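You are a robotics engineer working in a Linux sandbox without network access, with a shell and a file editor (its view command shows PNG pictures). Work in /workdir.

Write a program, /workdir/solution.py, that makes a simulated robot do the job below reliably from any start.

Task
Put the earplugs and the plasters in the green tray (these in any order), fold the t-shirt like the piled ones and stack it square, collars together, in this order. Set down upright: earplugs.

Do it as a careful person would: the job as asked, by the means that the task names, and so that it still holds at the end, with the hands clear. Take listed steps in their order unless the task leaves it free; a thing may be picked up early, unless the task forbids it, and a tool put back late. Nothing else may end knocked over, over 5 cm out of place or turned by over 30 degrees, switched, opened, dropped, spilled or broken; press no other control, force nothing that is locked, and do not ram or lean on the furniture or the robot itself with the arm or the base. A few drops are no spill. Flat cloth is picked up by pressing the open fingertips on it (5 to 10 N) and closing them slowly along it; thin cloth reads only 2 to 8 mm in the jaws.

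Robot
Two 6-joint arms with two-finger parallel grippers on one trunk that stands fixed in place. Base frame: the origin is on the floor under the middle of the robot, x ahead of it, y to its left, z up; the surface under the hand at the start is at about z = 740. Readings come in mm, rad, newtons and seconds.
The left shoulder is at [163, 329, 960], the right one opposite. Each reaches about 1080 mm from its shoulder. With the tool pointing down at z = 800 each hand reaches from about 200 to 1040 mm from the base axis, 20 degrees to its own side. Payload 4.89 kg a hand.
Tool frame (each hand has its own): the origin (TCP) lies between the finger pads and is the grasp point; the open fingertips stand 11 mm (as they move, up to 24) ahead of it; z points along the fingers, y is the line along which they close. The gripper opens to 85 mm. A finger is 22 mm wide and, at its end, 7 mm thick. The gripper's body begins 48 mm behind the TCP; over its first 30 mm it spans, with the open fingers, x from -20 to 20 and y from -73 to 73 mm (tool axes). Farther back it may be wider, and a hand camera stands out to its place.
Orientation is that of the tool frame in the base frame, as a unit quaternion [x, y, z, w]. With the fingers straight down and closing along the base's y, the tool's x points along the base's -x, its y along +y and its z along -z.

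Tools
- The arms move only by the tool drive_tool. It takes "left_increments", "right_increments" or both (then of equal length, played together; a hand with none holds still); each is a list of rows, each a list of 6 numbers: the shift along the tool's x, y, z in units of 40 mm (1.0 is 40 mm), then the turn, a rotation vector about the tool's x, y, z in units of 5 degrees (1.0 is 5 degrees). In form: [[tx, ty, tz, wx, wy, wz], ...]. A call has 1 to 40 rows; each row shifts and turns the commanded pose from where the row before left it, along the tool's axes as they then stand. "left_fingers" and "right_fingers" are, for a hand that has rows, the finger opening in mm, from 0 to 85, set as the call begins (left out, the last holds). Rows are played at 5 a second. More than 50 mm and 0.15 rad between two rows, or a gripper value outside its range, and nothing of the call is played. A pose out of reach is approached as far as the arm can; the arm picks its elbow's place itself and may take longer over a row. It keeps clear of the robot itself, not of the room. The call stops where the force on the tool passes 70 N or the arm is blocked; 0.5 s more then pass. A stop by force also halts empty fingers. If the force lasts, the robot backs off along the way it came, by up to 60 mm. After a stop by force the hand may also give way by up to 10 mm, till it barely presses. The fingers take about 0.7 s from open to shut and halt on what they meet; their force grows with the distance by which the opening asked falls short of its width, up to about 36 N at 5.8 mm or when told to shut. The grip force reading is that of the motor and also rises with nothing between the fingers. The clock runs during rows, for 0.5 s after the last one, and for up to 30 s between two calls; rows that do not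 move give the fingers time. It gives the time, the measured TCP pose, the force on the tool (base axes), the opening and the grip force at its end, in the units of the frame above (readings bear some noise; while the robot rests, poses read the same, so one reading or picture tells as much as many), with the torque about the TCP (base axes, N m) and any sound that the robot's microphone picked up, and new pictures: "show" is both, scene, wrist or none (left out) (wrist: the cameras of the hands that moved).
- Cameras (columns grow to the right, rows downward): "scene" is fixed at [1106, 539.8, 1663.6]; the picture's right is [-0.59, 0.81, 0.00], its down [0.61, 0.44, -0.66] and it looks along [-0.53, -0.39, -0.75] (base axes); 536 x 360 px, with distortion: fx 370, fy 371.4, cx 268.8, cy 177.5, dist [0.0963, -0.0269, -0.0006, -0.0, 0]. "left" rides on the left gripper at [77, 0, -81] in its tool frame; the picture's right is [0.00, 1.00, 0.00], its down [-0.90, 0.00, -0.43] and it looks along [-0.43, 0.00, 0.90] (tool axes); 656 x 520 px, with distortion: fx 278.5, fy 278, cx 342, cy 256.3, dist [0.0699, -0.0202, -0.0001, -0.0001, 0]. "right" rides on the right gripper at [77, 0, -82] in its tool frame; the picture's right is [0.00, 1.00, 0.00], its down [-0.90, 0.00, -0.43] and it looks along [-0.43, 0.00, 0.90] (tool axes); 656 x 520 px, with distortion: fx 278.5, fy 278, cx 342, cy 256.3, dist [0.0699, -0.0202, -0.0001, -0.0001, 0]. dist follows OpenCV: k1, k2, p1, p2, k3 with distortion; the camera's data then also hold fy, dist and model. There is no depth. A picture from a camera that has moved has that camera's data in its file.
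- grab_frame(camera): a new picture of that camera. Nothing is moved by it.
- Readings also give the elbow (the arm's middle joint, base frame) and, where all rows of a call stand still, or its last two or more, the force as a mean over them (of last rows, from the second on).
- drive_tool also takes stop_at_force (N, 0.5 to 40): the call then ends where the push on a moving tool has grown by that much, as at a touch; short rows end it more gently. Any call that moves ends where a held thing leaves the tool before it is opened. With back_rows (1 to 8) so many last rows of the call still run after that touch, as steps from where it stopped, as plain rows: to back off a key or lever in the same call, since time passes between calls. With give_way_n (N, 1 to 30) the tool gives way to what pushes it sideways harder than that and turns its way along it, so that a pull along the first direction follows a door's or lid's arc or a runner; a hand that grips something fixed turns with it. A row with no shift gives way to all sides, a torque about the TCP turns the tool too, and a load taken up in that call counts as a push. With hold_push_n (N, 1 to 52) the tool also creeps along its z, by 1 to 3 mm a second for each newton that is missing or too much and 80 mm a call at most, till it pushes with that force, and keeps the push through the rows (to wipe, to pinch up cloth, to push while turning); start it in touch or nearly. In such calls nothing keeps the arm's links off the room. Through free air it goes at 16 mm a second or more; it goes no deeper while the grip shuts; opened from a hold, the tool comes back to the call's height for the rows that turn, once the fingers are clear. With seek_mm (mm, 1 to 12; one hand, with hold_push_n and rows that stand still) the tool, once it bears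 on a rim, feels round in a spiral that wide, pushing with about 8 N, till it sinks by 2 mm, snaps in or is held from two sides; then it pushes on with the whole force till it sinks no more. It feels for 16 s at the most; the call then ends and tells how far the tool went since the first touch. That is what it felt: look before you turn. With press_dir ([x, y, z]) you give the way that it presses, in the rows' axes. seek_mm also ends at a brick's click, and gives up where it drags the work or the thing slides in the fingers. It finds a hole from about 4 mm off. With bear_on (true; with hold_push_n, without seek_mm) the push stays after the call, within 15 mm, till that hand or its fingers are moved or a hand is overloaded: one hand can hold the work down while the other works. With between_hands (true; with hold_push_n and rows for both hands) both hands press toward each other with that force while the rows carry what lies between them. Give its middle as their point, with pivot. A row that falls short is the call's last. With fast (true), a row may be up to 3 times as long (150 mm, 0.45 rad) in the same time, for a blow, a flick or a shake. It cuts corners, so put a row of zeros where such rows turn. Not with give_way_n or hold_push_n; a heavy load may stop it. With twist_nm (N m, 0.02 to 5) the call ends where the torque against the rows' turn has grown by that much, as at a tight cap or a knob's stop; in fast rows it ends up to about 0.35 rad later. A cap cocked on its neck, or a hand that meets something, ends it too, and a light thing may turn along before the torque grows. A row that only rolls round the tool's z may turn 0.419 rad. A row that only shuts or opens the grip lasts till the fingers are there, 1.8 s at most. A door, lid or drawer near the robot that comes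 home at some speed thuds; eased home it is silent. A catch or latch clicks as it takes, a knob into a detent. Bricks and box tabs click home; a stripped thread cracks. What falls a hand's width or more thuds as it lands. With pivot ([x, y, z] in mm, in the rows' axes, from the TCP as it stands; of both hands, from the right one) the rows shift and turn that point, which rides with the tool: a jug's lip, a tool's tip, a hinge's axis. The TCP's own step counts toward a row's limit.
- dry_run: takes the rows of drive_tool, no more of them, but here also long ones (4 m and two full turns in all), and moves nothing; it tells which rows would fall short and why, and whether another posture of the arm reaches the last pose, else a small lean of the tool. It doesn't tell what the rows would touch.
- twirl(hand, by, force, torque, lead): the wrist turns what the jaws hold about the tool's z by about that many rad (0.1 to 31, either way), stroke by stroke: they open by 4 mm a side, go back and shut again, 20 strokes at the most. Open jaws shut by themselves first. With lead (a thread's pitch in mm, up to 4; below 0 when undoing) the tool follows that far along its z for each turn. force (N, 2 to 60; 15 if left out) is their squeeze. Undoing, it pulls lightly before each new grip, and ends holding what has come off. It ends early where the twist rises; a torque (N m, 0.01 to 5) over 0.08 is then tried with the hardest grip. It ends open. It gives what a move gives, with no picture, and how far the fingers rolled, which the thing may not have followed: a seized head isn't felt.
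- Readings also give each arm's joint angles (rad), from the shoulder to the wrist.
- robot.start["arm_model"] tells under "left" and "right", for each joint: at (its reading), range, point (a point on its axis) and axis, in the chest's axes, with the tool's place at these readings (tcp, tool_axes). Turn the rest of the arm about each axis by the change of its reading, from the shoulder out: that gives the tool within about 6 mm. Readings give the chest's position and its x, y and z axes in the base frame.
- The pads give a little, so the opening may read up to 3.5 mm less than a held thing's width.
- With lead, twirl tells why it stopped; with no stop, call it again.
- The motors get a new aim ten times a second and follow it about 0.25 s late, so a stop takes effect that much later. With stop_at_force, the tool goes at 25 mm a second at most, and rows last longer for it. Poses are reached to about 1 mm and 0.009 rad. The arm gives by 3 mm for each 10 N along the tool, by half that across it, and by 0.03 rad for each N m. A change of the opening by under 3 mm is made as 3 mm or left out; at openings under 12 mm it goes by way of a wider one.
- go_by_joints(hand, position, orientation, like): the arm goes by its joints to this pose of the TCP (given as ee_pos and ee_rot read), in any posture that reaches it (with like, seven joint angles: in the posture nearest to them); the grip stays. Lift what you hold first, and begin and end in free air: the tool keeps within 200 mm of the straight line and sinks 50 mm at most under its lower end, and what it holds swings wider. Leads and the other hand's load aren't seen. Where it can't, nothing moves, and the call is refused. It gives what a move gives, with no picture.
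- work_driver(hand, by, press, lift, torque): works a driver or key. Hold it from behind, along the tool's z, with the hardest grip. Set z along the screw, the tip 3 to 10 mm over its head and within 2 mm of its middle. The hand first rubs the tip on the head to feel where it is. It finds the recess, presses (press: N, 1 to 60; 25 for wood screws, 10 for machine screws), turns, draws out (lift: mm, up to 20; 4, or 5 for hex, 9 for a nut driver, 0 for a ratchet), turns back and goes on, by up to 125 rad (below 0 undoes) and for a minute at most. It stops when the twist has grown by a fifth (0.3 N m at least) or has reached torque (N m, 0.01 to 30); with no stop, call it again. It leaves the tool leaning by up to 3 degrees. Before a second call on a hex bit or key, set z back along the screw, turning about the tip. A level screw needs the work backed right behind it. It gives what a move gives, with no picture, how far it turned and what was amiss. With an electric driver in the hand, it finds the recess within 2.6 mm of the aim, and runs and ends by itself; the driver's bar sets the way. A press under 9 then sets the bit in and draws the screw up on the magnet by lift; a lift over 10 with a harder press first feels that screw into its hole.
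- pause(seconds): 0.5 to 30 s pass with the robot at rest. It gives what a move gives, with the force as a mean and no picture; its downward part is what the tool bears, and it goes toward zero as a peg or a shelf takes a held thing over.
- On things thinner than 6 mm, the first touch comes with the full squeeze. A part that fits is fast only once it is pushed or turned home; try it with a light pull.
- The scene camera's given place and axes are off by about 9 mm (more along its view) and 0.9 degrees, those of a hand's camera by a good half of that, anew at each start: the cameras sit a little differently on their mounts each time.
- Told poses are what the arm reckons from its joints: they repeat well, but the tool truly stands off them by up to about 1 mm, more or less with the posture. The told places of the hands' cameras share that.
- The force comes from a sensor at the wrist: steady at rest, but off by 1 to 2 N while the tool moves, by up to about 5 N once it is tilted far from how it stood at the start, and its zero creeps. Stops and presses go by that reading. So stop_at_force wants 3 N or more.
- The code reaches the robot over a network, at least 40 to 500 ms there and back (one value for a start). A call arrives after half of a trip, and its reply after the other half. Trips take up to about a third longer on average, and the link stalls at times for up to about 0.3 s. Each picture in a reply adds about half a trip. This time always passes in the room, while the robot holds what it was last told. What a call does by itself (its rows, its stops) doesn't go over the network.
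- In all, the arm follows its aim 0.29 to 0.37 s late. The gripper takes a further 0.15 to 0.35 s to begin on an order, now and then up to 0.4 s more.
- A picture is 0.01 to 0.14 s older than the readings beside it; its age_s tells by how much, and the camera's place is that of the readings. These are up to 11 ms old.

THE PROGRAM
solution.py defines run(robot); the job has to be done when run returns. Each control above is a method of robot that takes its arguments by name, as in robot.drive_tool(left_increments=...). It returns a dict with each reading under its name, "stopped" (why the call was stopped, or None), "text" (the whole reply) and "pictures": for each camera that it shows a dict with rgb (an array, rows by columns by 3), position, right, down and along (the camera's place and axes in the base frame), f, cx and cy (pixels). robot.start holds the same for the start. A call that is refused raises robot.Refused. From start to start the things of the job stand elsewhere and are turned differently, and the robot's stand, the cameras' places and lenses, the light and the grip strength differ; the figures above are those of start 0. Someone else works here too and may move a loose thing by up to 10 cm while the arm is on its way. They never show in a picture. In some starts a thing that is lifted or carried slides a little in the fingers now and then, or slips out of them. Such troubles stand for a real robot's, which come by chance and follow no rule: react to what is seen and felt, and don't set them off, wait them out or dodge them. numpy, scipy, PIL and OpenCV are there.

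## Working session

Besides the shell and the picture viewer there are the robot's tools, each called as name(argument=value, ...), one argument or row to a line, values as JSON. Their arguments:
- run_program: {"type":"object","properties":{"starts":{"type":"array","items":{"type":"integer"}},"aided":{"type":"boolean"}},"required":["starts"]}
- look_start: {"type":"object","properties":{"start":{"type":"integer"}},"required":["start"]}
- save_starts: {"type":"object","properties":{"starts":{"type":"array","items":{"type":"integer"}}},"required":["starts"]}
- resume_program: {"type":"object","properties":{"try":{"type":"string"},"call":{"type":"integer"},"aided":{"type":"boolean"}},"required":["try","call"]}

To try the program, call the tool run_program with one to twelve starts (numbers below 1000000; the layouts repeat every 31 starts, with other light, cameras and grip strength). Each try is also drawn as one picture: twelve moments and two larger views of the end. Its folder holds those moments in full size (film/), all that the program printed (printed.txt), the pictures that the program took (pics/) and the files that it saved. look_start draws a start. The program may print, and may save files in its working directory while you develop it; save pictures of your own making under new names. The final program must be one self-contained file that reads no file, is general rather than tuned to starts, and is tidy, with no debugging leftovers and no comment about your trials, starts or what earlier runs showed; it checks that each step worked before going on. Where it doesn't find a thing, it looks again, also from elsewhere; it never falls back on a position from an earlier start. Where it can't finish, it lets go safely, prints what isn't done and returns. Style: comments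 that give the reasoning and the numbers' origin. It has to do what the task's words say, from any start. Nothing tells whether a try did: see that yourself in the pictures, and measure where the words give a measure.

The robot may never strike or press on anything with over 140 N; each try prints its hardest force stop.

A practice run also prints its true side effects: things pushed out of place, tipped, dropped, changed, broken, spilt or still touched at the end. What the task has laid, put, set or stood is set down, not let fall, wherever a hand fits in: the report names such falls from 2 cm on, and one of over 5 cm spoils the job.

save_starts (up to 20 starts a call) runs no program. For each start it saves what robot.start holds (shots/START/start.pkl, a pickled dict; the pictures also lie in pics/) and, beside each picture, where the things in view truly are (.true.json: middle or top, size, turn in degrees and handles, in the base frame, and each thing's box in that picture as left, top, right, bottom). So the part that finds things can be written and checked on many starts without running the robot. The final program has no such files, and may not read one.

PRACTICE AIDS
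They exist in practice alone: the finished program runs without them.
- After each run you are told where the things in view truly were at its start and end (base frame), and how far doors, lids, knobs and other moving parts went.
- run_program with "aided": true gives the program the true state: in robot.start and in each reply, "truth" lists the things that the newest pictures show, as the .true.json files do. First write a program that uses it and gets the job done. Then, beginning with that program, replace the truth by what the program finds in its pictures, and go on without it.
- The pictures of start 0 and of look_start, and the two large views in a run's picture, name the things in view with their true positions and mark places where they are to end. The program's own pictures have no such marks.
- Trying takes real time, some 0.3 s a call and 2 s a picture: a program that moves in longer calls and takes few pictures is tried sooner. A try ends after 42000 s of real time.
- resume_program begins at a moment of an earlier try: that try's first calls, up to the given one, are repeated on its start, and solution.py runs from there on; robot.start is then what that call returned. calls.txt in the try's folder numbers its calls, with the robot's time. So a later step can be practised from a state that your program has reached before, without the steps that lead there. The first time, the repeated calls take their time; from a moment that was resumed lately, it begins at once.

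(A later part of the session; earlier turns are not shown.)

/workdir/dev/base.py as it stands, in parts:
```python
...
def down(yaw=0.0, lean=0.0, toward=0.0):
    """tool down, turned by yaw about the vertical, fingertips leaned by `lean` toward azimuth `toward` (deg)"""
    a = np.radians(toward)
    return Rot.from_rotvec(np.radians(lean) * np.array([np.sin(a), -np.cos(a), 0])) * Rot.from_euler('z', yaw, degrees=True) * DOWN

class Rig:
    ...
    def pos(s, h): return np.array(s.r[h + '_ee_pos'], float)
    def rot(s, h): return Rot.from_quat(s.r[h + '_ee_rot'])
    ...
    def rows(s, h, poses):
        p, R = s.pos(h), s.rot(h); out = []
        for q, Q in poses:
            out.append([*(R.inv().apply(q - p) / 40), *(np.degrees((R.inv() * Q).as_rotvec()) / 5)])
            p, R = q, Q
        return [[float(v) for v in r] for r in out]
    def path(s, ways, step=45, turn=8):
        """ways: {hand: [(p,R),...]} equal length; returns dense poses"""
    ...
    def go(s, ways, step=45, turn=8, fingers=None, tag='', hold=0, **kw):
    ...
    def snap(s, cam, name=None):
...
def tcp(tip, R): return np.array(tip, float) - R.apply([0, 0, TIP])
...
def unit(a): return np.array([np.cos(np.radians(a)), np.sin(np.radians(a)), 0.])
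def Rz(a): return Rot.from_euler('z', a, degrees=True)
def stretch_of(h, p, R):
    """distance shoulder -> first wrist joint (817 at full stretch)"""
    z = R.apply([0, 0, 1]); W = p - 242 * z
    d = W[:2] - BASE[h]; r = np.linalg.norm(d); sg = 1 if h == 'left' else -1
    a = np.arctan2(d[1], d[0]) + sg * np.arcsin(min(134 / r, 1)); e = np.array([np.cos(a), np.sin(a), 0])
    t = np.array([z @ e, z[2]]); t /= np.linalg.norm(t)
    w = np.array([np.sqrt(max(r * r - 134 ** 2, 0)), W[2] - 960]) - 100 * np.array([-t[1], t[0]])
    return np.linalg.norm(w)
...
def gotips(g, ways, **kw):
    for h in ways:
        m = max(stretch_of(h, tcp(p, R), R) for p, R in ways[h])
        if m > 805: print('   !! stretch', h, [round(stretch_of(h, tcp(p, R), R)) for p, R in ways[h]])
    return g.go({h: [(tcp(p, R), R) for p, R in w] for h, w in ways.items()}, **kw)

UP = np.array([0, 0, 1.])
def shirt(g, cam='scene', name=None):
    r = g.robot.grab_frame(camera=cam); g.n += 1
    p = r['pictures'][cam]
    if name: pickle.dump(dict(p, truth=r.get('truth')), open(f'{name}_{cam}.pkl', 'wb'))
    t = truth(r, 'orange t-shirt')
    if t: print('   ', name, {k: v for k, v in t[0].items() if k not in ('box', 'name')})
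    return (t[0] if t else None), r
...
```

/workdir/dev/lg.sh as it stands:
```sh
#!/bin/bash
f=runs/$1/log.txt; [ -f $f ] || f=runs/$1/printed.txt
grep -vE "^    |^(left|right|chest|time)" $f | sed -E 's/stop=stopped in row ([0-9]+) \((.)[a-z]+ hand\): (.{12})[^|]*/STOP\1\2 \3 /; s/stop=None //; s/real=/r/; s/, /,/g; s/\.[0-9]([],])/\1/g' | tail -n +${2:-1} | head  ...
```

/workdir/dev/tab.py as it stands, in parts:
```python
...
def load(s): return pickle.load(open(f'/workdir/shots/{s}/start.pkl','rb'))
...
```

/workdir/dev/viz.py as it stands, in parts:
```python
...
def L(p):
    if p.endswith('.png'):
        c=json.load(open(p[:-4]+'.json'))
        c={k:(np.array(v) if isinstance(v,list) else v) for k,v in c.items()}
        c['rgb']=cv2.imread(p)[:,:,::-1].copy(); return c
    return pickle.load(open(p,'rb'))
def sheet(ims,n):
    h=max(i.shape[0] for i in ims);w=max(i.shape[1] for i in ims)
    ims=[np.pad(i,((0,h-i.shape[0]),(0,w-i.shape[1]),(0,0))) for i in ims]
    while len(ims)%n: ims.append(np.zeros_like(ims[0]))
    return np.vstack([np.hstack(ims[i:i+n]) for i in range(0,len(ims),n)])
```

```bash
cd /workdir; cat > dev/e5.py <<'EOF'
def run(robot):
    import os, sys
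    sys.stdout = open('log.txt', 'w')
    g = Rig(robot)
    def dry(ways, tag):
        d = g.path(ways, 45, 8)
        n = len(next(iter(d.values())))
        if n > 40: d = {h: [d[h][int(round(i))] for i in np.linspace(0, n - 1, 40)] for h in d}
        r = robot.dry_run(**{h + '_increments': g.rows(h, d[h]) for h in d})
        print('DRY', tag, {k: v for k, v in r.items() if k not in ('text', 'pictures') and 'left' not in k and 'right' not in k and 'chest' not in k}); print(r['text'][:900])
        print('   stretch', {h: [round(stretch_of(h, *x)) for x in d[h]] for h in d})
    def head(): print('TEXT', g.r['text'].split('time_s')[0][:600], '|', g.r['text'].split('chest axes')[-1][60:600])
    g.go({'left': [([600, 400, 1000], down())], 'right': [([600, -100, 950], down(90))]})
    dry({'right': [([560, 360, 900], down(90))]}, 'r to tray')
    g.go({'right': [([560, 360, 900], down(90))]}); head(); print(stretch_of('right', g.pos('right'), g.rot('right')), g.r['right_joint angles'])
    g.go({'left': [([600, 500, 1000], down())]})
    g.go({'right': [([560, 360, 900], down(90))]}); head(); print(stretch_of('right', g.pos('right'), g.rot('right')), g.r['right_joint angles'])
    g.go({'right': [([560, -300, 1000], down(0))]})
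    psi = 83.2; M0 = np.array([745., 11, 744]); W = 246
    for ll in (0, 30):
        R0 = {'left': down(psi - 90, ll, psi - 90), 'right': down(psi - 90, 18, psi - 90)}
        def line(M, ps, roll):
            d = unit(ps + 90); Q = Rot.from_rotvec(-np.radians(roll) * d) * Rz(ps - psi)
            return {'left': (M + d * W / 2, Q * R0['left']), 'right': (M - d * W / 2, Q * R0['right'])}
        def run_lines(ls, **kw): gotips(g, {h: [l[h] for l in ls] for h in ('left', 'right')}, **kw)
        run_lines([line(M0 + UP * 100, psi, 0)]); head()
        ls = [line(M0 + UP * 200, psi, 10), line(M0 + UP * 380, psi - 10, 25)]
        dry({h: [(tcp(*l[h]), l[h][1]) for l in ls] for h in R0}, 'lift2')
        run_lines(ls, step=35); head()
        g.snap('scene', f'lift{ll}')
        g.go({'left': [([500, 300, 1000], down())]}); g.go({'right': [([560, -300, 1000], down(0))]})
    g.go({'right': [([400, -750, 1100], down(0))]})
    for z in (820, 1110):
        for lean in (30, 50, 70):
            R = down(-50, lean, -50)
            g.go({'left': [(tcp(np.array([60, 420, z + 60]) + unit(-50) * 800, R), R)]})
            dry({'left': [(tcp(np.array([60, 420, z]) + unit(-50) * r, R), R) for r in range(860, 1120, 20)]}, f'left z{z} lean{lean}')
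EOF
cat dev/base.py dev/e5.py > solution.py
python3 - <<'EOF'
import json,glob,numpy as np
for s in range(31):
    c=None;P=None
    for f in glob.glob(f'/workdir/shots/{s}/pics/*.true.json'):
        T=json.load(open(f)); T=T if isinstance(T,list) else T.get('things',T)
        for t in T:
            if t['name']=='orange t-shirt': c=t['centre']
            if t['name']=='folded orange t-shirt': P=t
    if P is None: print(s,c); continue
    p=np.array(P['centre'][:2]);ya=np.radians(P['yaw']+90);e1=np.array([np.cos(ya),np.sin(ya)]);e2=np.array([-e1[1],e1[0]])
    b=np.array([60,420])
    print(s,np.round(c[:2]),np.round(p),round(P['yaw']+90),'NL',round(np.linalg.norm(p-175*e1+125*e2-b)),'FL',round(np.linalg.norm(p+175*e1+125*e2-b)))
EOF
```

```text
0 [ 807. -129.] [ 803. -682.] 8 NL 1145 FL 1311
1 [757.0, -29.0, 750.0]
2 [707. -29.] [ 626. -580.] -6 NL 948 FL 1169
3 [807.0, 21.0, 750.0]
4 [757.0, 71.0, 750.0]
5 [757.0, -79.0, 750.0]
6 [757.0, 21.0, 750.0]
7 [807.0, 21.0, 750.0]
8 [807.0, 21.0, 750.0]
9 [807.0, -129.0, 750.0]
10 [757.0, 21.0, 750.0]
11 [807.0, -129.0, 750.0]
12 [807.0, -79.0, 750.0]
13 [807.0, -129.0, 750.0]
14 [757.0, 21.0, 750.0]
15 [757.0, -29.0, 750.0]
16 [ 757. -129.] [ 721. -658.] -8 NL 1058 FL 1297
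17 [757.0, 71.0, 750.0]
18 [757.0, 71.0, 750.0]
19 [757.0, -79.0, 750.0]
20 [807.0, -79.0, 750.0]
21 [707.  21.] [ 662. -533.] -14 NL 915 FL 1186
22 [ 807. -129.] [ 764. -690.] 11 NL 1140 FL 1279
23 [807. -79.] [ 772. -622.] -6 NL 1055 FL 1298
24 [807. -79.] [ 807. -629.] -12 NL 1075 FL 1349
25 [757.0, -129.0, 750.0]
26 [757.0, 21.0, 750.0]
27 [807. -29.] [ 739. -579.] 4 NL 1016 FL 1207
28 [757.0, 71.0, 750.0]
29 [807. -79.] [ 769. -606.] 8 NL 1062 FL 1232
30 [757.0, 21.0, 750.0]
```

run_program(
  starts=[6],
  aided=true,
)

```text
start 6: the program ran to its end; ended at 53 s after 31 calls; force stops 0; side effects: none; picture: runs/007_start6/film.png
truly, at the start (base frame, mm): earplugs middle [691.0, 436.0, 766.0], turned -1.0 degrees; green tray top [548.0, 360.0, 744.0], turned -90.0 degrees; plasters middle [738.0, -271.0, 762.0], turned -86.0 degrees; orange t-shirt middle [757.0, 21.0, 750.0], its own corners (two of the hem, then the upper outer ends) [[500.0, 206.0, 742.0], [524.0, -268.0, 750.0], [897.0, -293.0, 743.0], [821.0, 388.0, 766.0]], the middle of its top edge [985.0, 64.0, 742.0], 70% lying open; green tray middle [548.0, 360.0, 755.0], turned -90.0 degrees
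truly, at the end (base frame, mm): earplugs middle [691.0, 436.0, 766.0], turned -1.0 degrees; green tray top [548.0, 360.0, 744.0], turned -90.0 degrees; plasters middle [738.0, -271.0, 762.0], turned -86.0 degrees; orange t-shirt middle [757.0, 21.0, 750.0], its own corners (two of the hem, then the upper outer ends) [[500.0, 206.0, 742.0], [524.0, -268.0, 750.0], [897.0, -293.0, 743.0], [821.0, 388.0, 766.0]], the middle of its top edge [985.0, 64.0, 742.0], 70% lying open
```

```bash
cd /workdir; cut -c1-420 runs/007_start6/log.txt | sed -E 's/stop=None //; s/, /,/g'
```

```text
#1 t=3.2 real=7  | l [599.8,400.7,1000.6] F[-0.4,-0.4,-0.1] w85.3 g0.2 | r [600.1,-100.1,949.9] F[-0.2,0.1,0.3] w85.3 g0.2
DRY r to tray {'stopped': None,'truth': [{'name': 'earplugs','centre': [691.0,436.0,766.0],'size': [44.0,44.0,52.0],'yaw': -1.0,'tilt': 0,'foot_top_z': [740.0,792.0]},{'name': 'green tray','top': [548.0,360.0,744.0],'size': [142.0,122.0],'yaw': -90.0},{'name': 'plasters','centre': [738.0,-271.0,762.0],'size': [48.0,48.0,44.0],'yaw': -86.0,'tilt': 0,'foot_top_z': [740.0,784.0]},{'name': '
right hand would fall short: row 10,11 (row 10: the arm would meet the other arm; short by 11.0 mm and 0.0 rad; no clear posture reaches the last pose from here; it does with the tool turned by [0.524,0.0,0.0] rad about the base axes)
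   stretch {'right': [581,599,619,641,665,691,718,746,775,806,837]}
#2 t=6.4 real=16  | l [599.9,404.3,1000.8] F[0.6,10.7,-0.3] w83.6 g0.1 | r [564.8,307.2,906.1] F[-1.4,-10.3,0.2] w85.3 g0.1
TEXT  | ,1.0]]
789.4659528807218 [0.806,1.084,0.0,0.522,1.634,1.55,-0.757]
#3 t=7.9 real=21  | l [599.1,496.4,1000.9] F[-0.7,-0.3,0.1] w85.3 g0.0 | r [563.5,307.7,906.1] F[-0.3,0.2,0.1] w85.3 g0.1
#4 t=9.2 real=24  | l [599.3,496.2,1000.6] F[-0.1,-0.6,0.1] w85.3 g0.0 | r [560.7,336.2,902.8] F[-0.1,0.1,0.0] w85.3 g0.0
TEXT  | ,1.0]]
816.6913505597261 [0.838,1.332,0.0,0.024,1.361,1.573,-0.733]
#5 t=13.3 real=33  | l [599.5,496.0,1000.6] F[-0.5,-0.4,0.4] w85.3 g0.1 | r [560.2,-300.2,1000.0] F[-0.2,-0.1,0.3] w85.3 g0.0
#6 t=16.6 real=42  | l [621.4,25.6,867.0] F[-0.4,0.1,0.0] w85.3 g0.2 | r [860.4,-3.0,866.1] F[-0.2,0.9,0.1] w85.3 g0.0
TEXT  | 
DRY lift2 {'stopped': None,'every row is in reach': '','truth': [{'name': 'earplugs','centre': [691.0,436.0,766.0],'size': [44.0,44.0,52.0],'yaw': -1.0,'tilt': 0,'foot_top_z': [740.0,792.0]},{'name': 'green tray','top': [548.0,360.0,744.0],'size': [142.0,122.0],'yaw': -90.0},{'name': 'plasters','centre': [738.0,-271.0,762.0],'size': [48.0,48.0,44.0],'yaw': -86.0,'tilt': 0,'foot_top_z': [7
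every row is in reach
   stretch {'left': [609,628,649,665,682,700,718,737],'right': [740,738,738,737,738,740,743,747]}
#7 t=19.6 real=49  | l [625.0,37.3,1145.5] F[-1.8,-0.3,0.8] w85.3 g0.2 | r [852.3,-32.0,1145.3] F[-2.2,-0.1,-0.6] w85.3 g0.0
TEXT  | ,1.0]]
    lift0 {'centre': [757.0,21.0,750.0],'corners': [[887.0,-317.0,745.0],[826.0,396.0,742.0],[500.0,206.0,742.0],[524.0,-268.0,750.0]],'top_z': 785.0,'own_corners': [[500.0,206.0,742.0],[524.0,-268.0,750.0],[897.0,-293.0,743.0],[821.0,388.0,766.0]],'lies_open': 0.7,'neck': [985.0,64.0,742.0]}
#9 t=22.4 real=57  | l [500.7,299.8,1000.2] F[0.0,0.1,-0.4] w85.3 g0.1 | r [852.4,-31.3,1145.3] F[-1.9,-0.1,-0.8] w85.3 g0.1
#10 t=25.3 real=64  | l [500.7,299.5,1000.2] F[-0.3,-0.2,-0.1] w85.3 g0.0 | r [558.8,-298.3,998.1] F[0.0,0.2,0.2] w85.3 g0.0
#11 t=28.2 real=71  | l [610.4,27.2,865.4] F[-0.2,0.3,0.3] w85.3 g0.1 | r [858.4,-3.1,863.6] F[-0.6,1.0,0.2] w85.3 g0.1
TEXT  | ,1.0]]
DRY lift2 {'stopped': None,'every row is in reach': '','truth': [{'name': 'earplugs','centre': [691.0,436.0,766.0],'size': [44.0,44.0,52.0],'yaw': -1.0,'tilt': 0,'foot_top_z': [740.0,792.0]},{'name': 'green tray','top': [548.0,360.0,744.0],'size': [142.0,122.0],'yaw': -90.0},{'name': 'plasters','centre': [738.0,-271.0,762.0],'size': [48.0,48.0,44.0],'yaw': -86.0,'tilt': 0,'foot_top_z': [7
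every row is in reach
   stretch {'left': [487,503,519,531,544,558,573,589],'right': [740,738,738,737,738,740,743,747]}
#12 t=31.1 real=78  | l [613.3,42.6,1142.1] F[-0.9,-0.5,0.3] w85.3 g0.1 | r [852.5,-32.8,1144.4] F[-1.9,0.0,-1.4] w85.3 g0.1
TEXT  | ,1.0]]
    lift30 {'centre': [757.0,21.0,750.0],'corners': [[887.0,-317.0,745.0],[826.0,396.0,742.0],[500.0,206.0,742.0],[524.0,-268.0,750.0]],'top_z': 785.0,'own_corners': [[500.0,206.0,742.0],[524.0,-268.0,750.0],[897.0,-293.0,743.0],[821.0,388.0,766.0]],'lies_open': 0.7,'neck': [985.0,64.0,742.0]}
#14 t=34.1 real=87  | l [498.8,299.5,999.4] F[-0.4,-0.4,0.0] w85.3 g0.1 | r [852.6,-32.7,1144.4] F[-1.7,0.3,-1.1] w85.3 g0.1
#15 t=37.0 real=94  | l [499.2,299.1,999.9] F[0.0,-0.2,0.1] w85.3 g0.0 | r [558.2,-299.4,999.7] F[-0.1,-0.1,0.1] w85.3 g0.0
#16 t=40.0 real=102  | l [499.3,299.1,999.9] F[-0.1,-0.5,0.1] w85.3 g0.0 | r [402.3,-750.9,1102.7] F[-0.2,0.5,0.0] w85.3 g0.1
#17 t=43.6 real=112  | l [567.1,-183.5,899.9] F[1.3,1.0,-0.1] w85.3 g0.1 | r [402.1,-750.8,1102.8] F[0.1,0.5,-0.1] w85.3 g0.0
DRY left z820 lean30 {'stopped': None,'truth': [{'name': 'earplugs','centre': [691.0,436.0,766.0],'size': [44.0,44.0,52.0],'yaw': -1.0,'tilt': 0,'foot_top_z': [740.0,792.0]},{'name': 'green tray','top': [548.0,360.0,744.0],'size': [142.0,122.0],'yaw': -90.0},{'name': 'plasters','centre': [738.0,-271.0,762.0],'size': [48.0,48.0,44.0],'yaw': -86.0,'tilt': 0,'foot_top_z': [740.0,784.0]},{'n
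left hand would fall short: row 12,13,14 (row 12: joint 3 at its end (1 is at the shoulder); short by 14.0 mm and 0.0 rad; no clear posture reaches the last pose from here)
   stretch {'left': [601,629,649,670,690,710,730,751,771,791,811,831,852,872]}
#18 t=45.3 real=117  | l [562.2,-178.7,895.6] F[0.8,1.0,-0.1] w85.3 g0.1 | r [402.3,-750.5,1102.8] F[0.2,0.1,0.2] w85.3 g0.1
DRY left z820 lean50 {'stopped': None,'truth': [{'name': 'earplugs','centre': [691.0,436.0,766.0],'size': [44.0,44.0,52.0],'yaw': -1.0,'tilt': 0,'foot_top_z': [740.0,792.0]},{'name': 'green tray','top': [548.0,360.0,744.0],'size': [142.0,122.0],'yaw': -90.0},{'name': 'plasters','centre': [738.0,-271.0,762.0],'size': [48.0,48.0,44.0],'yaw': -86.0,'tilt': 0,'foot_top_z': [740.0,784.0]},{'n
left hand would fall short: row 14 (row 14: joint 3 at its end (1 is at the shoulder); short by 6.0 mm and 0.0 rad; no clear posture reaches the last pose from here)
   stretch {'left': [547,579,599,620,640,661,681,701,721,742,762,782,802,823]}
#19 t=47.0 real=122  | l [560.5,-175.1,888.3] F[0.2,2.0,0.5] w85.3 g0.1 | r [402.4,-750.6,1102.8] F[0.4,0.4,0.2] w85.3 g0.1
DRY left z820 lean70 {'stopped': None,'every row is in reach': '','truth': [{'name': 'earplugs','centre': [691.0,436.0,766.0],'size': [44.0,44.0,52.0],'yaw': -1.0,'tilt': 0,'foot_top_z': [740.0,792.0]},{'name': 'green tray','top': [548.0,360.0,744.0],'size': [142.0,122.0],'yaw': -90.0},{'name': 'plasters','centre': [738.0,-271.0,762.0],'size': [48.0,48.0,44.0],'yaw': -86.0,'tilt': 0,'foot
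every row is in reach
   stretch {'left': [541,578,598,618,638,658,678,698,718,738,758,777,797,817]}
#20 t=49.6 real=128  | l [564.7,-182.8,1190.7] F[1.2,0.4,-0.4] w85.3 g0.0 | r [402.4,-750.7,1102.7] F[0.4,0.2,0.1] w85.3 g0.0
DRY left z1110 lean30 {'stopped': None,'truth': [{'name': 'earplugs','centre': [691.0,436.0,766.0],'size': [44.0,44.0,52.0],'yaw': -1.0,'tilt': 0,'foot_top_z': [740.0,792.0]},{'name': 'green tray','top': [548.0,360.0,744.0],'size': [142.0,122.0],'yaw': -90.0},{'name': 'plasters','centre': [738.0,-271.0,762.0],'size': [48.0,48.0,44.0],'yaw': -86.0,'tilt': 0,'foot_top_z': [740.0,784.0]},{'
left hand would fall short: row 9,10,11,12,13,14 (row 9: joint 3 at its end (1 is at the shoulder); short by 21.0 mm and 0.0 rad; no clear posture reaches the last pose from here)
   stretch {'left': [697,710,728,746,764,782,801,819,838,856,875,894,913,932]}
#21 t=51.3 real=134  | l [562.8,-178.8,1185.7] F[0.9,1.3,0.3] w85.3 g0.1 | r [402.3,-750.6,1102.8] F[0.0,0.2,0.4] w85.3 g0.1
DRY left z1110 lean50 {'stopped': None,'truth': [{'name': 'earplugs','centre': [691.0,436.0,766.0],'size': [44.0,44.0,52.0],'yaw': -1.0,'tilt': 0,'foot_top_z': [740.0,792.0]},{'name': 'green tray','top': [548.0,360.0,744.0],'size': [142.0,122.0],'yaw': -90.0},{'name': 'plasters','centre': [738.0,-271.0,762.0],'size': [48.0,48.0,44.0],'yaw': -86.0,'tilt': 0,'foot_top_z': [740.0,784.0]},{'
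left hand would fall short: row 13,14 (row 13: joint 3 at its end (1 is at the shoulder); short by 21.0 mm and 0.0 rad; no clear posture reaches the last pose from here)
   stretch {'left': [612,627,646,665,684,703,722,741,761,780,799,818,838,857]}
#22 t=53.1 real=139  | l [560.1,-175.5,1177.9] F[0.4,2.0,0.7] w85.3 g0.0 | r [402.4,-750.6,1102.8] F[-0.1,0.3,0.4] w85.3 g0.0
DRY left z1110 lean70 {'stopped': None,'every row is in reach': '','truth': [{'name': 'earplugs','centre': [691.0,436.0,766.0],'size': [44.0,44.0,52.0],'yaw': -1.0,'tilt': 0,'foot_top_z': [740.0,792.0]},{'name': 'green tray','top': [548.0,360.0,744.0],'size': [142.0,122.0],'yaw': -90.0},{'name': 'plasters','centre': [738.0,-271.0,762.0],'size': [48.0,48.0,44.0],'yaw': -86.0,'tilt': 0,'foo
every row is in reach
   stretch {'left': [558,579,599,619,639,659,679,699,719,738,758,778,798,818]}
```

```bash
cd /workdir; for s in 8 26 29; do echo == $s; dev/lg.sh 006_start$s 1 200 | grep -A7 -E "^widths" | head -12; done; grep -n "#28\|#30" runs/006_start6/printed.txt; ls runs/006_start6/film
```

```text
== 8
widths 277.7516876636396 255.56603843233944 len 663.1099193132903 psi 82.27817419986903
   stretch left 625
   stretch right 777
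#25 t=77.7 r856 down | l [681,29,854] F[0,-0,-0] w45.6 g0.0 | r [909,-4,856] F[-0,1,-0] w45.2 g0.0
#26 t=78.9 r860 press | l [681,30,848] F[0,0,0] w45.6 g0.1 | r [910,-5,850] F[-0,0,-0] w45.2 g0.1
#27 t=80.7 r868 pinch | l [681,30,843] F[0,0,0] w0.0 g32.2 | r [911,-5,846] F[-0,1,-0] w0.0 g32.0
#28 t=85.5 r890 lift2 | l [891,-38,1123] F[-0,-0,0] w0.0 g32.6 | r [883,-277,1122] F[-1,3,-0] w0.0 g32.0
#30 t=90.6 r916 lay2 | l [564,-29,789] F[1,-0,1] w0.0 g32.0 | r [557,-265,789] F[0,2,-0] w0.0 g32.0
== 26
widths 257.96511392046796 243.34748817277733 len 667.0093761165313 psi 82.34806659999337
   stretch left 588
   stretch right 721
#25 t=75.6 r832 down | l [633,32,854] F[-0,-1,0] w45.0 g0.0 | r [846,-6,855] F[-0,-0,0] w45.0 g0.1
#26 t=77.1 r837 press | l [633,32,848] F[-0,-0,0] w45.0 g0.0 | r [847,-7,850] F[-0,-1,0] w45.0 g0.1
#27 t=79.5 r846 pinch | l [633,32,842] F[-1,-0,0] w0.0 g31.8 | r [848,-8,845] F[-0,-1,1] w0.0 g31.4
#28 t=80.8 r852 lift2 | l [632,27,879] F[0,-1,-1] w0.0 g31.4 | r [848,-9,905] F[0,-1,0] w0.0 g31.4
#30 t=88.3 r886 lay2 | l [513,-75,789] F[-0,-1,1] w0.0 g31.1 | r [519,-296,787] F[-1,-1,0] w0.0 g31.9
== 29
widths 264.1968962724581 252.0972034751675 len 667.2448395505279 psi 83.193530217359
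   stretch left 583
   stretch right 725
#25 t=74.3 r832 down | l [666,-75,772] F[0,-0,-0] w45.2 g0.1 | r [900,-104,774] F[-0,0,0] w45.2 g0.1
#26 t=75.5 r866 press | l [669,-75,768] F[-0,-0,0] w45.2 g0.0 | r [901,-104,769] F[-0,0,0] w45.2 g0.0
#27 t=81.5 r1117 pinch | l [672,-76,768] F[-1,-1,8] w5.6 g4.6 | r [902,-105,769] F[-2,-0,6] w6.4 g22.8
#28 t=85.9 r1284 lift2 | l [795,-125,1153] F[-0,-0,-0] w3.6 g34.4 | r [957,-300,1155] F[-1,0,-0] w4.8 g33.6
#30 t=91.1 r1460 lay2 | l [552,-347,818] F[-0,-0,-0] w3.2 g33.6 | r [716,-522,820] F[0,1,1] w4.8 g34.0
36:#28 t=81.3 real=1068 lift2 stop=None | l [623.5, 21.7, 918.4] F[-0.3, -0.1, -0.2] w6.4 g18.6 | r [858.3, -7.4, 929.4] F[-1.1, 0.5, -1.0] w7.1 g21.8
38:#30 t=82.8 real=1121 lay2 stop=None | l [627.3, 19.0, 923.1] F[-0.9, -0.7, 0.0] w6.4 g19.3 | r [857.4, -14.1, 932.6] F[-1.1, 0.1, -0.4] w7.1 g21.8
00_0s.png
01_13s.png
02_28s.png
03_37s.png
04_52s.png
05_67s.png
06_77s.png
07_89s.png
08_96s.png
09_98s.png
10_111s.png
11_114s.png
```

View /workdir/runs/006_start6/film.png

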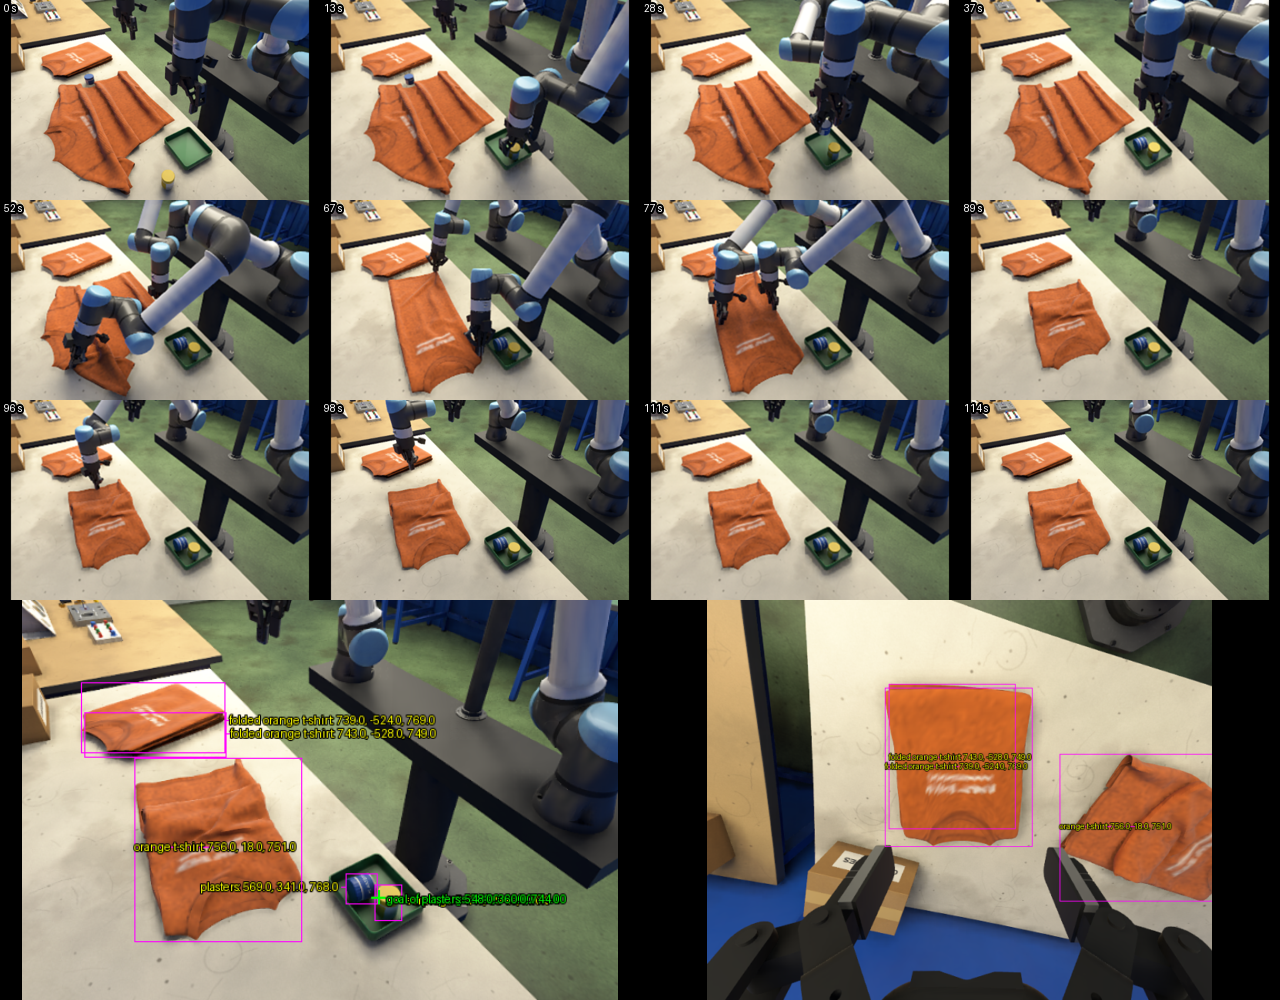

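```bash
cd /workdir; python3 - <<'EOF'
import sys; sys.path.insert(0,'dev')
from viz import *
ims=[]
for n in ('m1_left','m2_left','m3_left','end_right'):
    c=L(f'runs/006_start29/{n}.pkl'); ims.append(c['rgb'][:,:,::-1])
cv2.imwrite('v/a.png',sheet(ims,2))
EOF
```

```text
(no output)
```

View /workdir/v/a.png

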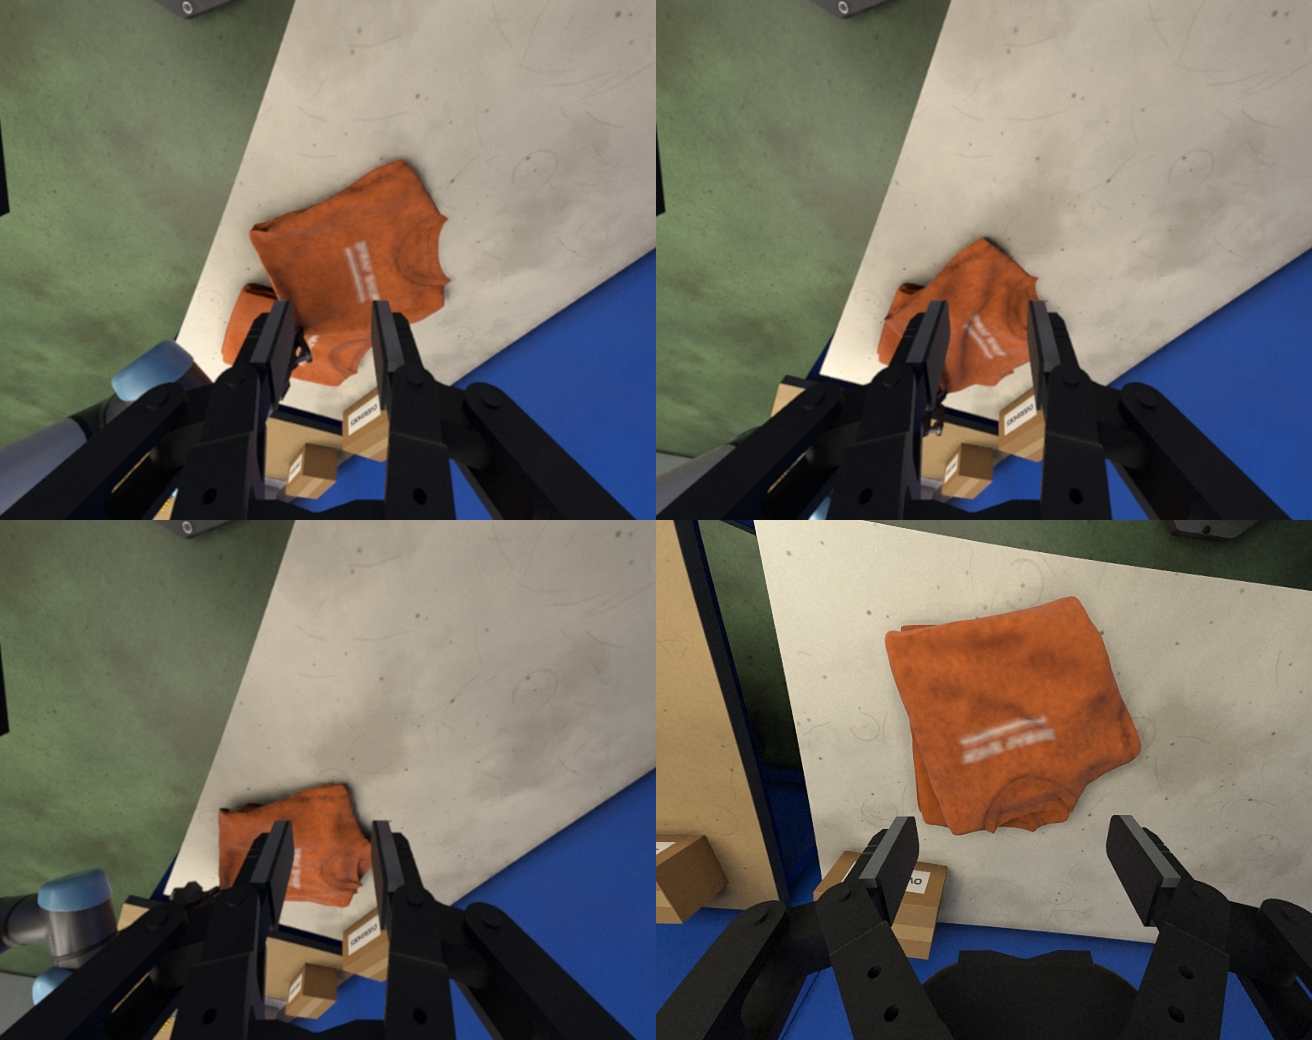

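```bash
cd /workdir; cat > dev/e6.py <<'EOF'
def run(robot):
    import os, sys
    sys.stdout = open('log.txt', 'w')
    g = Rig(robot)
    V = [(([660, 200, 1290], down(0)), ([640, -480, 1290], down(0))),
         (([600, 330, 1150], down(-110)), ([660, -440, 1130], down(110))),
         (([640, 250, 1220], down(100, 12, 10)), ([620, -450, 1220], down(-100, 12, -10)))]
    for i, (l, r) in enumerate(V):
        g.go({'left': [l], 'right': [r]}, fingers=85, step=48, turn=8.4)
        for h in ('left', 'right'): shirt(g, h, f's{i}')
EOF
cat dev/base.py dev/e6.py > solution.py
```

```text
(no output)
```

run_program(
  starts=[40,42,44,56,43,35,48,34,31,52],
  aided=true,
)

```text
start 40: the program ran to its end; ended at 9 s after 9 calls; force stops 0; side effects: none; picture: runs/008_start40/film.png
truly, at the start (base frame, mm): earplugs middle [746.0, 254.0, 766.0], turned -167.0 degrees; green tray top [598.0, 210.0, 744.0], turned -90.0 degrees; plasters middle [733.0, -465.0, 762.0], turned -51.0 degrees; orange t-shirt middle [807.0, -129.0, 750.0], its own corners (two of the hem, then the upper outer ends) [[550.0, 56.0, 742.0], [574.0, -418.0, 750.0], [947.0, -443.0, 743.0], [871.0, 238.0, 766.0]], the middle of its top edge [1035.0, -86.0, 742.0], 70% lying open; green tray middle [598.0, 210.0, 755.0], turned -90.0 degrees
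truly, at the end (base frame, mm): earplugs middle [746.0, 254.0, 766.0], turned -167.0 degrees; green tray top [598.0, 210.0, 744.0], turned -90.0 degrees; plasters middle [733.0, -465.0, 762.0], turned -51.0 degrees; orange t-shirt middle [807.0, -129.0, 750.0], its own corners (two of the hem, then the upper outer ends) [[550.0, 56.0, 742.0], [574.0, -418.0, 750.0], [947.0, -443.0, 743.0], [871.0, 238.0, 766.0]], the middle of its top edge [1035.0, -86.0, 742.0], 70% lying open; green tray middle [598.0, 210.0, 755.0], turned -90.0 degrees

start 42: the program ran to its end; ended at 13 s after 9 calls; force stops 0; side effects: none; picture: runs/008_start42/film.png
truly, at the start (base frame, mm): earplugs middle [737.0, 175.0, 766.0], turned -109.0 degrees; green tray top [598.0, 210.0, 744.0], turned -90.0 degrees; plasters middle [768.0, -452.0, 762.0], turned -70.0 degrees; orange t-shirt middle [807.0, -129.0, 750.0], its own corners (two of the hem, then the upper outer ends) [[550.0, 56.0, 742.0], [574.0, -418.0, 750.0], [947.0, -443.0, 743.0], [871.0, 238.0, 766.0]], the middle of its top edge [1035.0, -86.0, 742.0], 70% lying open; green tray middle [598.0, 210.0, 755.0], turned -90.0 degrees; folded orange t-shirt middle [736.0, -668.0, 769.0], turned -97.0 degrees; folded orange t-shirt middle [740.0, -681.0, 749.0], turned -99.0 degrees
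truly, at the end (base frame, mm): earplugs middle [737.0, 175.0, 766.0], turned -109.0 degrees; green tray top [598.0, 210.0, 744.0], turned -90.0 degrees; plasters middle [768.0, -452.0, 762.0], turned -70.0 degrees; orange t-shirt middle [807.0, -129.0, 750.0], its own corners (two of the hem, then the upper outer ends) [[550.0, 56.0, 742.0], [574.0, -418.0, 750.0], [947.0, -443.0, 743.0], [871.0, 238.0, 766.0]], the middle of its top edge [1035.0, -86.0, 742.0], 70% lying open; green tray middle [598.0, 210.0, 755.0], turned -90.0 degrees

start 44: the program ran to its end; ended at 12 s after 9 calls; force stops 0; side effects: none; picture: runs/008_start44/film.png
truly, at the start (base frame, mm): earplugs middle [752.0, 236.0, 766.0], turned 102.0 degrees; green tray top [598.0, 210.0, 744.0], turned -90.0 degrees; plasters middle [718.0, -451.0, 762.0], turned -99.0 degrees; orange t-shirt middle [807.0, -129.0, 750.0], its own corners (two of the hem, then the upper outer ends) [[550.0, 56.0, 742.0], [574.0, -418.0, 750.0], [947.0, -443.0, 743.0], [871.0, 238.0, 766.0]], the middle of its top edge [1035.0, -86.0, 742.0], 70% lying open; green tray middle [598.0, 210.0, 755.0], turned -90.0 degrees; folded orange t-shirt middle [801.0, -655.0, 769.0], turned -93.0 degrees
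truly, at the end (base frame, mm): earplugs middle [752.0, 236.0, 766.0], turned 102.0 degrees; green tray top [598.0, 210.0, 744.0], turned -90.0 degrees; plasters middle [718.0, -451.0, 762.0], turned -99.0 degrees; orange t-shirt middle [807.0, -129.0, 750.0], its own corners (two of the hem, then the upper outer ends) [[550.0, 56.0, 742.0], [574.0, -418.0, 750.0], [947.0, -443.0, 743.0], [871.0, 238.0, 766.0]], the middle of its top edge [1035.0, -86.0, 742.0], 70% lying open; green tray middle [598.0, 210.0, 755.0], turned -90.0 degrees

start 56: the program ran to its end; ended at 12 s after 9 calls; force stops 0; side effects: none; picture: runs/008_start56/film.png
truly, at the start (base frame, mm): earplugs middle [705.0, 341.0, 766.0], turned -52.0 degrees; green tray top [548.0, 210.0, 744.0], turned -90.0 degrees; plasters middle [711.0, -462.0, 762.0], turned -89.0 degrees; orange t-shirt middle [757.0, -129.0, 750.0], its own corners (two of the hem, then the upper outer ends) [[500.0, 56.0, 742.0], [524.0, -418.0, 750.0], [897.0, -443.0, 743.0], [821.0, 238.0, 766.0]], the middle of its top edge [985.0, -86.0, 742.0], 70% lying open; green tray middle [548.0, 210.0, 755.0], turned -90.0 degrees
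truly, at the end (base frame, mm): earplugs middle [705.0, 341.0, 766.0], turned -52.0 degrees; green tray top [548.0, 210.0, 744.0], turned -90.0 degrees; plasters middle [711.0, -462.0, 762.0], turned -89.0 degrees; orange t-shirt middle [757.0, -129.0, 750.0], its own corners (two of the hem, then the upper outer ends) [[500.0, 56.0, 742.0], [524.0, -418.0, 750.0], [897.0, -443.0, 743.0], [821.0, 238.0, 766.0]], the middle of its top edge [985.0, -86.0, 742.0], 70% lying open; green tray middle [548.0, 210.0, 755.0], turned -90.0 degrees

start 43: the program ran to its end; ended at 16 s after 9 calls; force stops 0; side effects: none; picture: runs/008_start43/film.png
truly, at the start (base frame, mm): earplugs middle [718.0, 377.0, 766.0], turned 103.0 degrees; green tray top [598.0, 260.0, 744.0], turned -90.0 degrees; plasters middle [791.0, -412.0, 762.0], turned -85.0 degrees; orange t-shirt middle [807.0, -79.0, 750.0], its own corners (two of the hem, then the upper outer ends) [[550.0, 106.0, 742.0], [574.0, -368.0, 750.0], [947.0, -393.0, 743.0], [871.0, 288.0, 766.0]], the middle of its top edge [1035.0, -36.0, 742.0], 70% lying open; green tray middle [598.0, 260.0, 755.0], turned -90.0 degrees; folded orange t-shirt middle [785.0, -618.0, 769.0], turned -95.0 degrees; folded orange t-shirt middle [789.0, -633.0, 749.0], turned -98.0 degrees
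truly, at the end (base frame, mm): earplugs middle [718.0, 377.0, 766.0], turned 103.0 degrees; green tray top [598.0, 260.0, 744.0], turned -90.0 degrees; plasters middle [791.0, -412.0, 762.0], turned -85.0 degrees; orange t-shirt middle [807.0, -79.0, 750.0], its own corners (two of the hem, then the upper outer ends) [[550.0, 106.0, 742.0], [574.0, -368.0, 750.0], [947.0, -393.0, 743.0], [871.0, 288.0, 766.0]], the middle of its top edge [1035.0, -36.0, 742.0], 70% lying open; green tray middle [598.0, 260.0, 755.0], turned -90.0 degrees

start 35: the program ran to its end; ended at 13 s after 9 calls; force stops 0; side effects: none; picture: runs/008_start35/film.png
truly, at the start (base frame, mm): earplugs middle [723.0, 398.0, 766.0], turned -102.0 degrees; green tray top [548.0, 410.0, 744.0], turned -90.0 degrees; plasters middle [672.0, -244.0, 762.0], turned -67.0 degrees; orange t-shirt middle [757.0, 71.0, 750.0], its own corners (two of the hem, then the upper outer ends) [[500.0, 256.0, 742.0], [524.0, -218.0, 750.0], [897.0, -243.0, 743.0], [821.0, 438.0, 766.0]], the middle of its top edge [985.0, 114.0, 742.0], 70% lying open; green tray middle [548.0, 410.0, 755.0], turned -90.0 degrees; folded orange t-shirt middle [665.0, -495.0, 769.0], turned -88.0 degrees
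truly, at the end (base frame, mm): earplugs middle [723.0, 398.0, 766.0], turned -102.0 degrees; green tray top [548.0, 410.0, 744.0], turned -90.0 degrees; plasters middle [672.0, -244.0, 762.0], turned -67.0 degrees; orange t-shirt middle [757.0, 71.0, 750.0], its own corners (two of the hem, then the upper outer ends) [[500.0, 256.0, 742.0], [524.0, -218.0, 750.0], [897.0, -243.0, 743.0], [821.0, 438.0, 766.0]], the middle of its top edge [985.0, 114.0, 742.0], 70% lying open; folded orange t-shirt middle [665.0, -495.0, 769.0], turned -88.0 degrees; folded orange t-shirt middle [671.0, -502.0, 749.0], turned -91.0 degrees; green tray middle [548.0, 410.0, 755.0], turned -90.0 degrees

start 48: the program ran to its end; ended at 9 s after 9 calls; force stops 0; side effects: none; picture: runs/008_start48/film.png
truly, at the start (base frame, mm): earplugs middle [760.0, 483.0, 766.0], turned -32.0 degrees; green tray top [548.0, 410.0, 744.0], turned -90.0 degrees; plasters middle [726.0, -245.0, 762.0], turned -84.0 degrees; orange t-shirt middle [757.0, 71.0, 750.0], its own corners (two of the hem, then the upper outer ends) [[500.0, 256.0, 742.0], [524.0, -218.0, 750.0], [897.0, -243.0, 743.0], [821.0, 438.0, 766.0]], the middle of its top edge [985.0, 114.0, 742.0], 70% lying open; green tray middle [548.0, 410.0, 755.0], turned -90.0 degrees
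truly, at the end (base frame, mm): earplugs middle [760.0, 483.0, 766.0], turned -32.0 degrees; green tray top [548.0, 410.0, 744.0], turned -90.0 degrees; plasters middle [726.0, -245.0, 762.0], turned -84.0 degrees; orange t-shirt middle [757.0, 71.0, 750.0], its own corners (two of the hem, then the upper outer ends) [[500.0, 256.0, 742.0], [524.0, -218.0, 750.0], [897.0, -243.0, 743.0], [821.0, 438.0, 766.0]], the middle of its top edge [985.0, 114.0, 742.0], 70% lying open; folded orange t-shirt middle [678.0, -469.0, 769.0], turned -84.0 degrees; folded orange t-shirt middle [683.0, -470.0, 749.0], turned -86.0 degrees; green tray middle [548.0, 410.0, 755.0], turned -90.0 degrees

start 34: the program ran to its end; ended at 11 s after 9 calls; force stops 0; side effects: none; picture: runs/008_start34/film.png
truly, at the start (base frame, mm): earplugs middle [790.0, 375.0, 766.0], turned -117.0 degrees; green tray top [598.0, 360.0, 744.0], turned -90.0 degrees; plasters middle [736.0, -309.0, 762.0], turned -104.0 degrees; orange t-shirt middle [807.0, 21.0, 750.0], its own corners (two of the hem, then the upper outer ends) [[550.0, 206.0, 742.0], [574.0, -268.0, 750.0], [947.0, -293.0, 743.0], [871.0, 388.0, 766.0]], the middle of its top edge [1035.0, 64.0, 742.0], 70% lying open; green tray middle [598.0, 360.0, 755.0], turned -90.0 degrees
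truly, at the end (base frame, mm): earplugs middle [790.0, 375.0, 766.0], turned -117.0 degrees; green tray top [598.0, 360.0, 744.0], turned -90.0 degrees; plasters middle [736.0, -309.0, 762.0], turned -104.0 degrees; orange t-shirt middle [807.0, 21.0, 750.0], its own corners (two of the hem, then the upper outer ends) [[550.0, 206.0, 742.0], [574.0, -268.0, 750.0], [947.0, -293.0, 743.0], [871.0, 388.0, 766.0]], the middle of its top edge [1035.0, 64.0, 742.0], 70% lying open; folded orange t-shirt middle [772.0, -549.0, 769.0], turned -73.0 degrees; green tray middle [598.0, 360.0, 755.0], turned -90.0 degrees; folded orange t-shirt middle [777.0, -555.0, 749.0], turned -76.0 degrees

start 31: the program ran to its end; ended at 16 s after 9 calls; force stops 0; side effects: none; picture: runs/008_start31/film.png
truly, at the start (base frame, mm): earplugs middle [814.0, 331.0, 766.0], turned -122.0 degrees; green tray top [598.0, 210.0, 744.0], turned -90.0 degrees; plasters middle [726.0, -457.0, 762.0], turned -109.0 degrees; orange t-shirt middle [807.0, -129.0, 750.0], its own corners (two of the hem, then the upper outer ends) [[550.0, 56.0, 742.0], [574.0, -418.0, 750.0], [947.0, -443.0, 743.0], [871.0, 238.0, 766.0]], the middle of its top edge [1035.0, -86.0, 742.0], 70% lying open; folded orange t-shirt middle [798.0, -683.0, 769.0], turned -80.0 degrees; folded orange t-shirt middle [803.0, -682.0, 749.0], turned -82.0 degrees
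truly, at the end (base frame, mm): earplugs middle [814.0, 331.0, 766.0], turned -122.0 degrees; green tray top [598.0, 210.0, 744.0], turned -90.0 degrees; plasters middle [726.0, -457.0, 762.0], turned -109.0 degrees; orange t-shirt middle [807.0, -129.0, 750.0], its own corners (two of the hem, then the upper outer ends) [[550.0, 56.0, 742.0], [574.0, -418.0, 750.0], [947.0, -443.0, 743.0], [871.0, 238.0, 766.0]], the middle of its top edge [1035.0, -86.0, 742.0], 70% lying open; green tray middle [598.0, 210.0, 755.0], turned -90.0 degrees

start 52: the program ran to its end; ended at 9 s after 9 calls; force stops 0; side effects: none; picture: runs/008_start52/film.png
truly, at the start (base frame, mm): earplugs middle [643.0, 449.0, 766.0], turned -155.0 degrees; green tray top [498.0, 360.0, 744.0], turned -90.0 degrees; plasters middle [662.0, -286.0, 762.0], turned -94.0 degrees; orange t-shirt middle [707.0, 21.0, 750.0], its own corners (two of the hem, then the upper outer ends) [[450.0, 206.0, 742.0], [474.0, -268.0, 750.0], [847.0, -293.0, 743.0], [771.0, 388.0, 766.0]], the middle of its top edge [935.0, 64.0, 742.0], 70% lying open; green tray middle [498.0, 360.0, 755.0], turned -90.0 degrees; folded orange t-shirt middle [660.0, -526.0, 769.0], turned -101.0 degrees
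truly, at the end (base frame, mm): earplugs middle [643.0, 449.0, 766.0], turned -155.0 degrees; green tray top [498.0, 360.0, 744.0], turned -90.0 degrees; plasters middle [662.0, -286.0, 762.0], turned -94.0 degrees; orange t-shirt middle [707.0, 21.0, 750.0], its own corners (two of the hem, then the upper outer ends) [[450.0, 206.0, 742.0], [474.0, -268.0, 750.0], [847.0, -293.0, 743.0], [771.0, 388.0, 766.0]], the middle of its top edge [935.0, 64.0, 742.0], 70% lying open; folded orange t-shirt middle [660.0, -526.0, 769.0], turned -101.0 degrees; folded orange t-shirt middle [662.0, -533.0, 749.0], turned -104.0 degrees; green tray middle [498.0, 360.0, 755.0], turned -90.0 degrees
```

```bash
cd /workdir; python3 - <<'EOF'
import sys; sys.path.insert(0,'dev')
from viz import *
ims=[]
for s in (31,52):
  for h in ('left','right'):
    for i in range(3):
        c=L(f'runs/008_start{s}/s{i}_{h}.pkl'); ims.append(cv2.resize(c['rgb'][:,:,::-1],None,fx=.7,fy=.7,interpolation=cv2.INTER_AREA))
cv2.imwrite('v/a.png',sheet(ims,3))
print(c.keys())
for s in (40, 42, 44, 56, 43, 35, 48, 34, 31, 52):
    c=L(f'runs/008_start{s}/s0_right.pkl')
    print(s,[(t['centre'],t['size'],t['yaw']+90) for t in c['truth'] if t['name'].startswith('folded')], round(c['f'],1), c['rgb'].shape)
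print(c['truth'])
EOF
```

```text
dict_keys(['position', 'right', 'down', 'along', 'f', 'cx', 'cy', 'fy', 'dist', 'model', 'age_s', 'rgb', 'truth'])
40 [] 278.5 (520, 656, 3)
42 [] 278.5 (520, 656, 3)
44 [] 278.5 (520, 656, 3)
56 [] 278.5 (520, 656, 3)
43 [] 278.5 (520, 656, 3)
35 [] 278.5 (520, 656, 3)
48 [] 278.5 (520, 656, 3)
34 [] 278.5 (520, 656, 3)
31 [] 278.5 (520, 656, 3)
52 [] 278.5 (520, 656, 3)
[{'name': 'earplugs', 'centre': [643.0, 449.0, 766.0], 'size': [44.0, 44.0, 52.0], 'yaw': -155.0, 'tilt': 0, 'foot_top_z': [740.0, 792.0]}, {'name': 'green tray', 'top': [498.0, 360.0, 744.0], 'size': [142.0, 122.0], 'yaw': -90.0}, {'name': 'plasters', 'centre': [662.0, -286.0, 762.0], 'size': [48.0, 48.0, 44.0], 'yaw': -94.0, 'tilt': 0, 'foot_top_z': [740.0, 784.0]}, {'name': 'orange t-shirt', 'centre': [707.0, 21.0, 750.0], 'corners': [[837.0, -317.0, 745.0], [776.0, 396.0, 742.0], [450.0, 206.0, 742.0], [474.0, -268.0, 750.0]], 'top_z': 785.0, 'own_corners': [[450.0, 206.0, 742.0], [474.0, -268.0, 750.0], [847.0, -293.0, 743.0], [771.0, 388.0, 766.0]], 'lies_open': 0.7, 'neck': [935.0, 64.0, 742.0]}]
```

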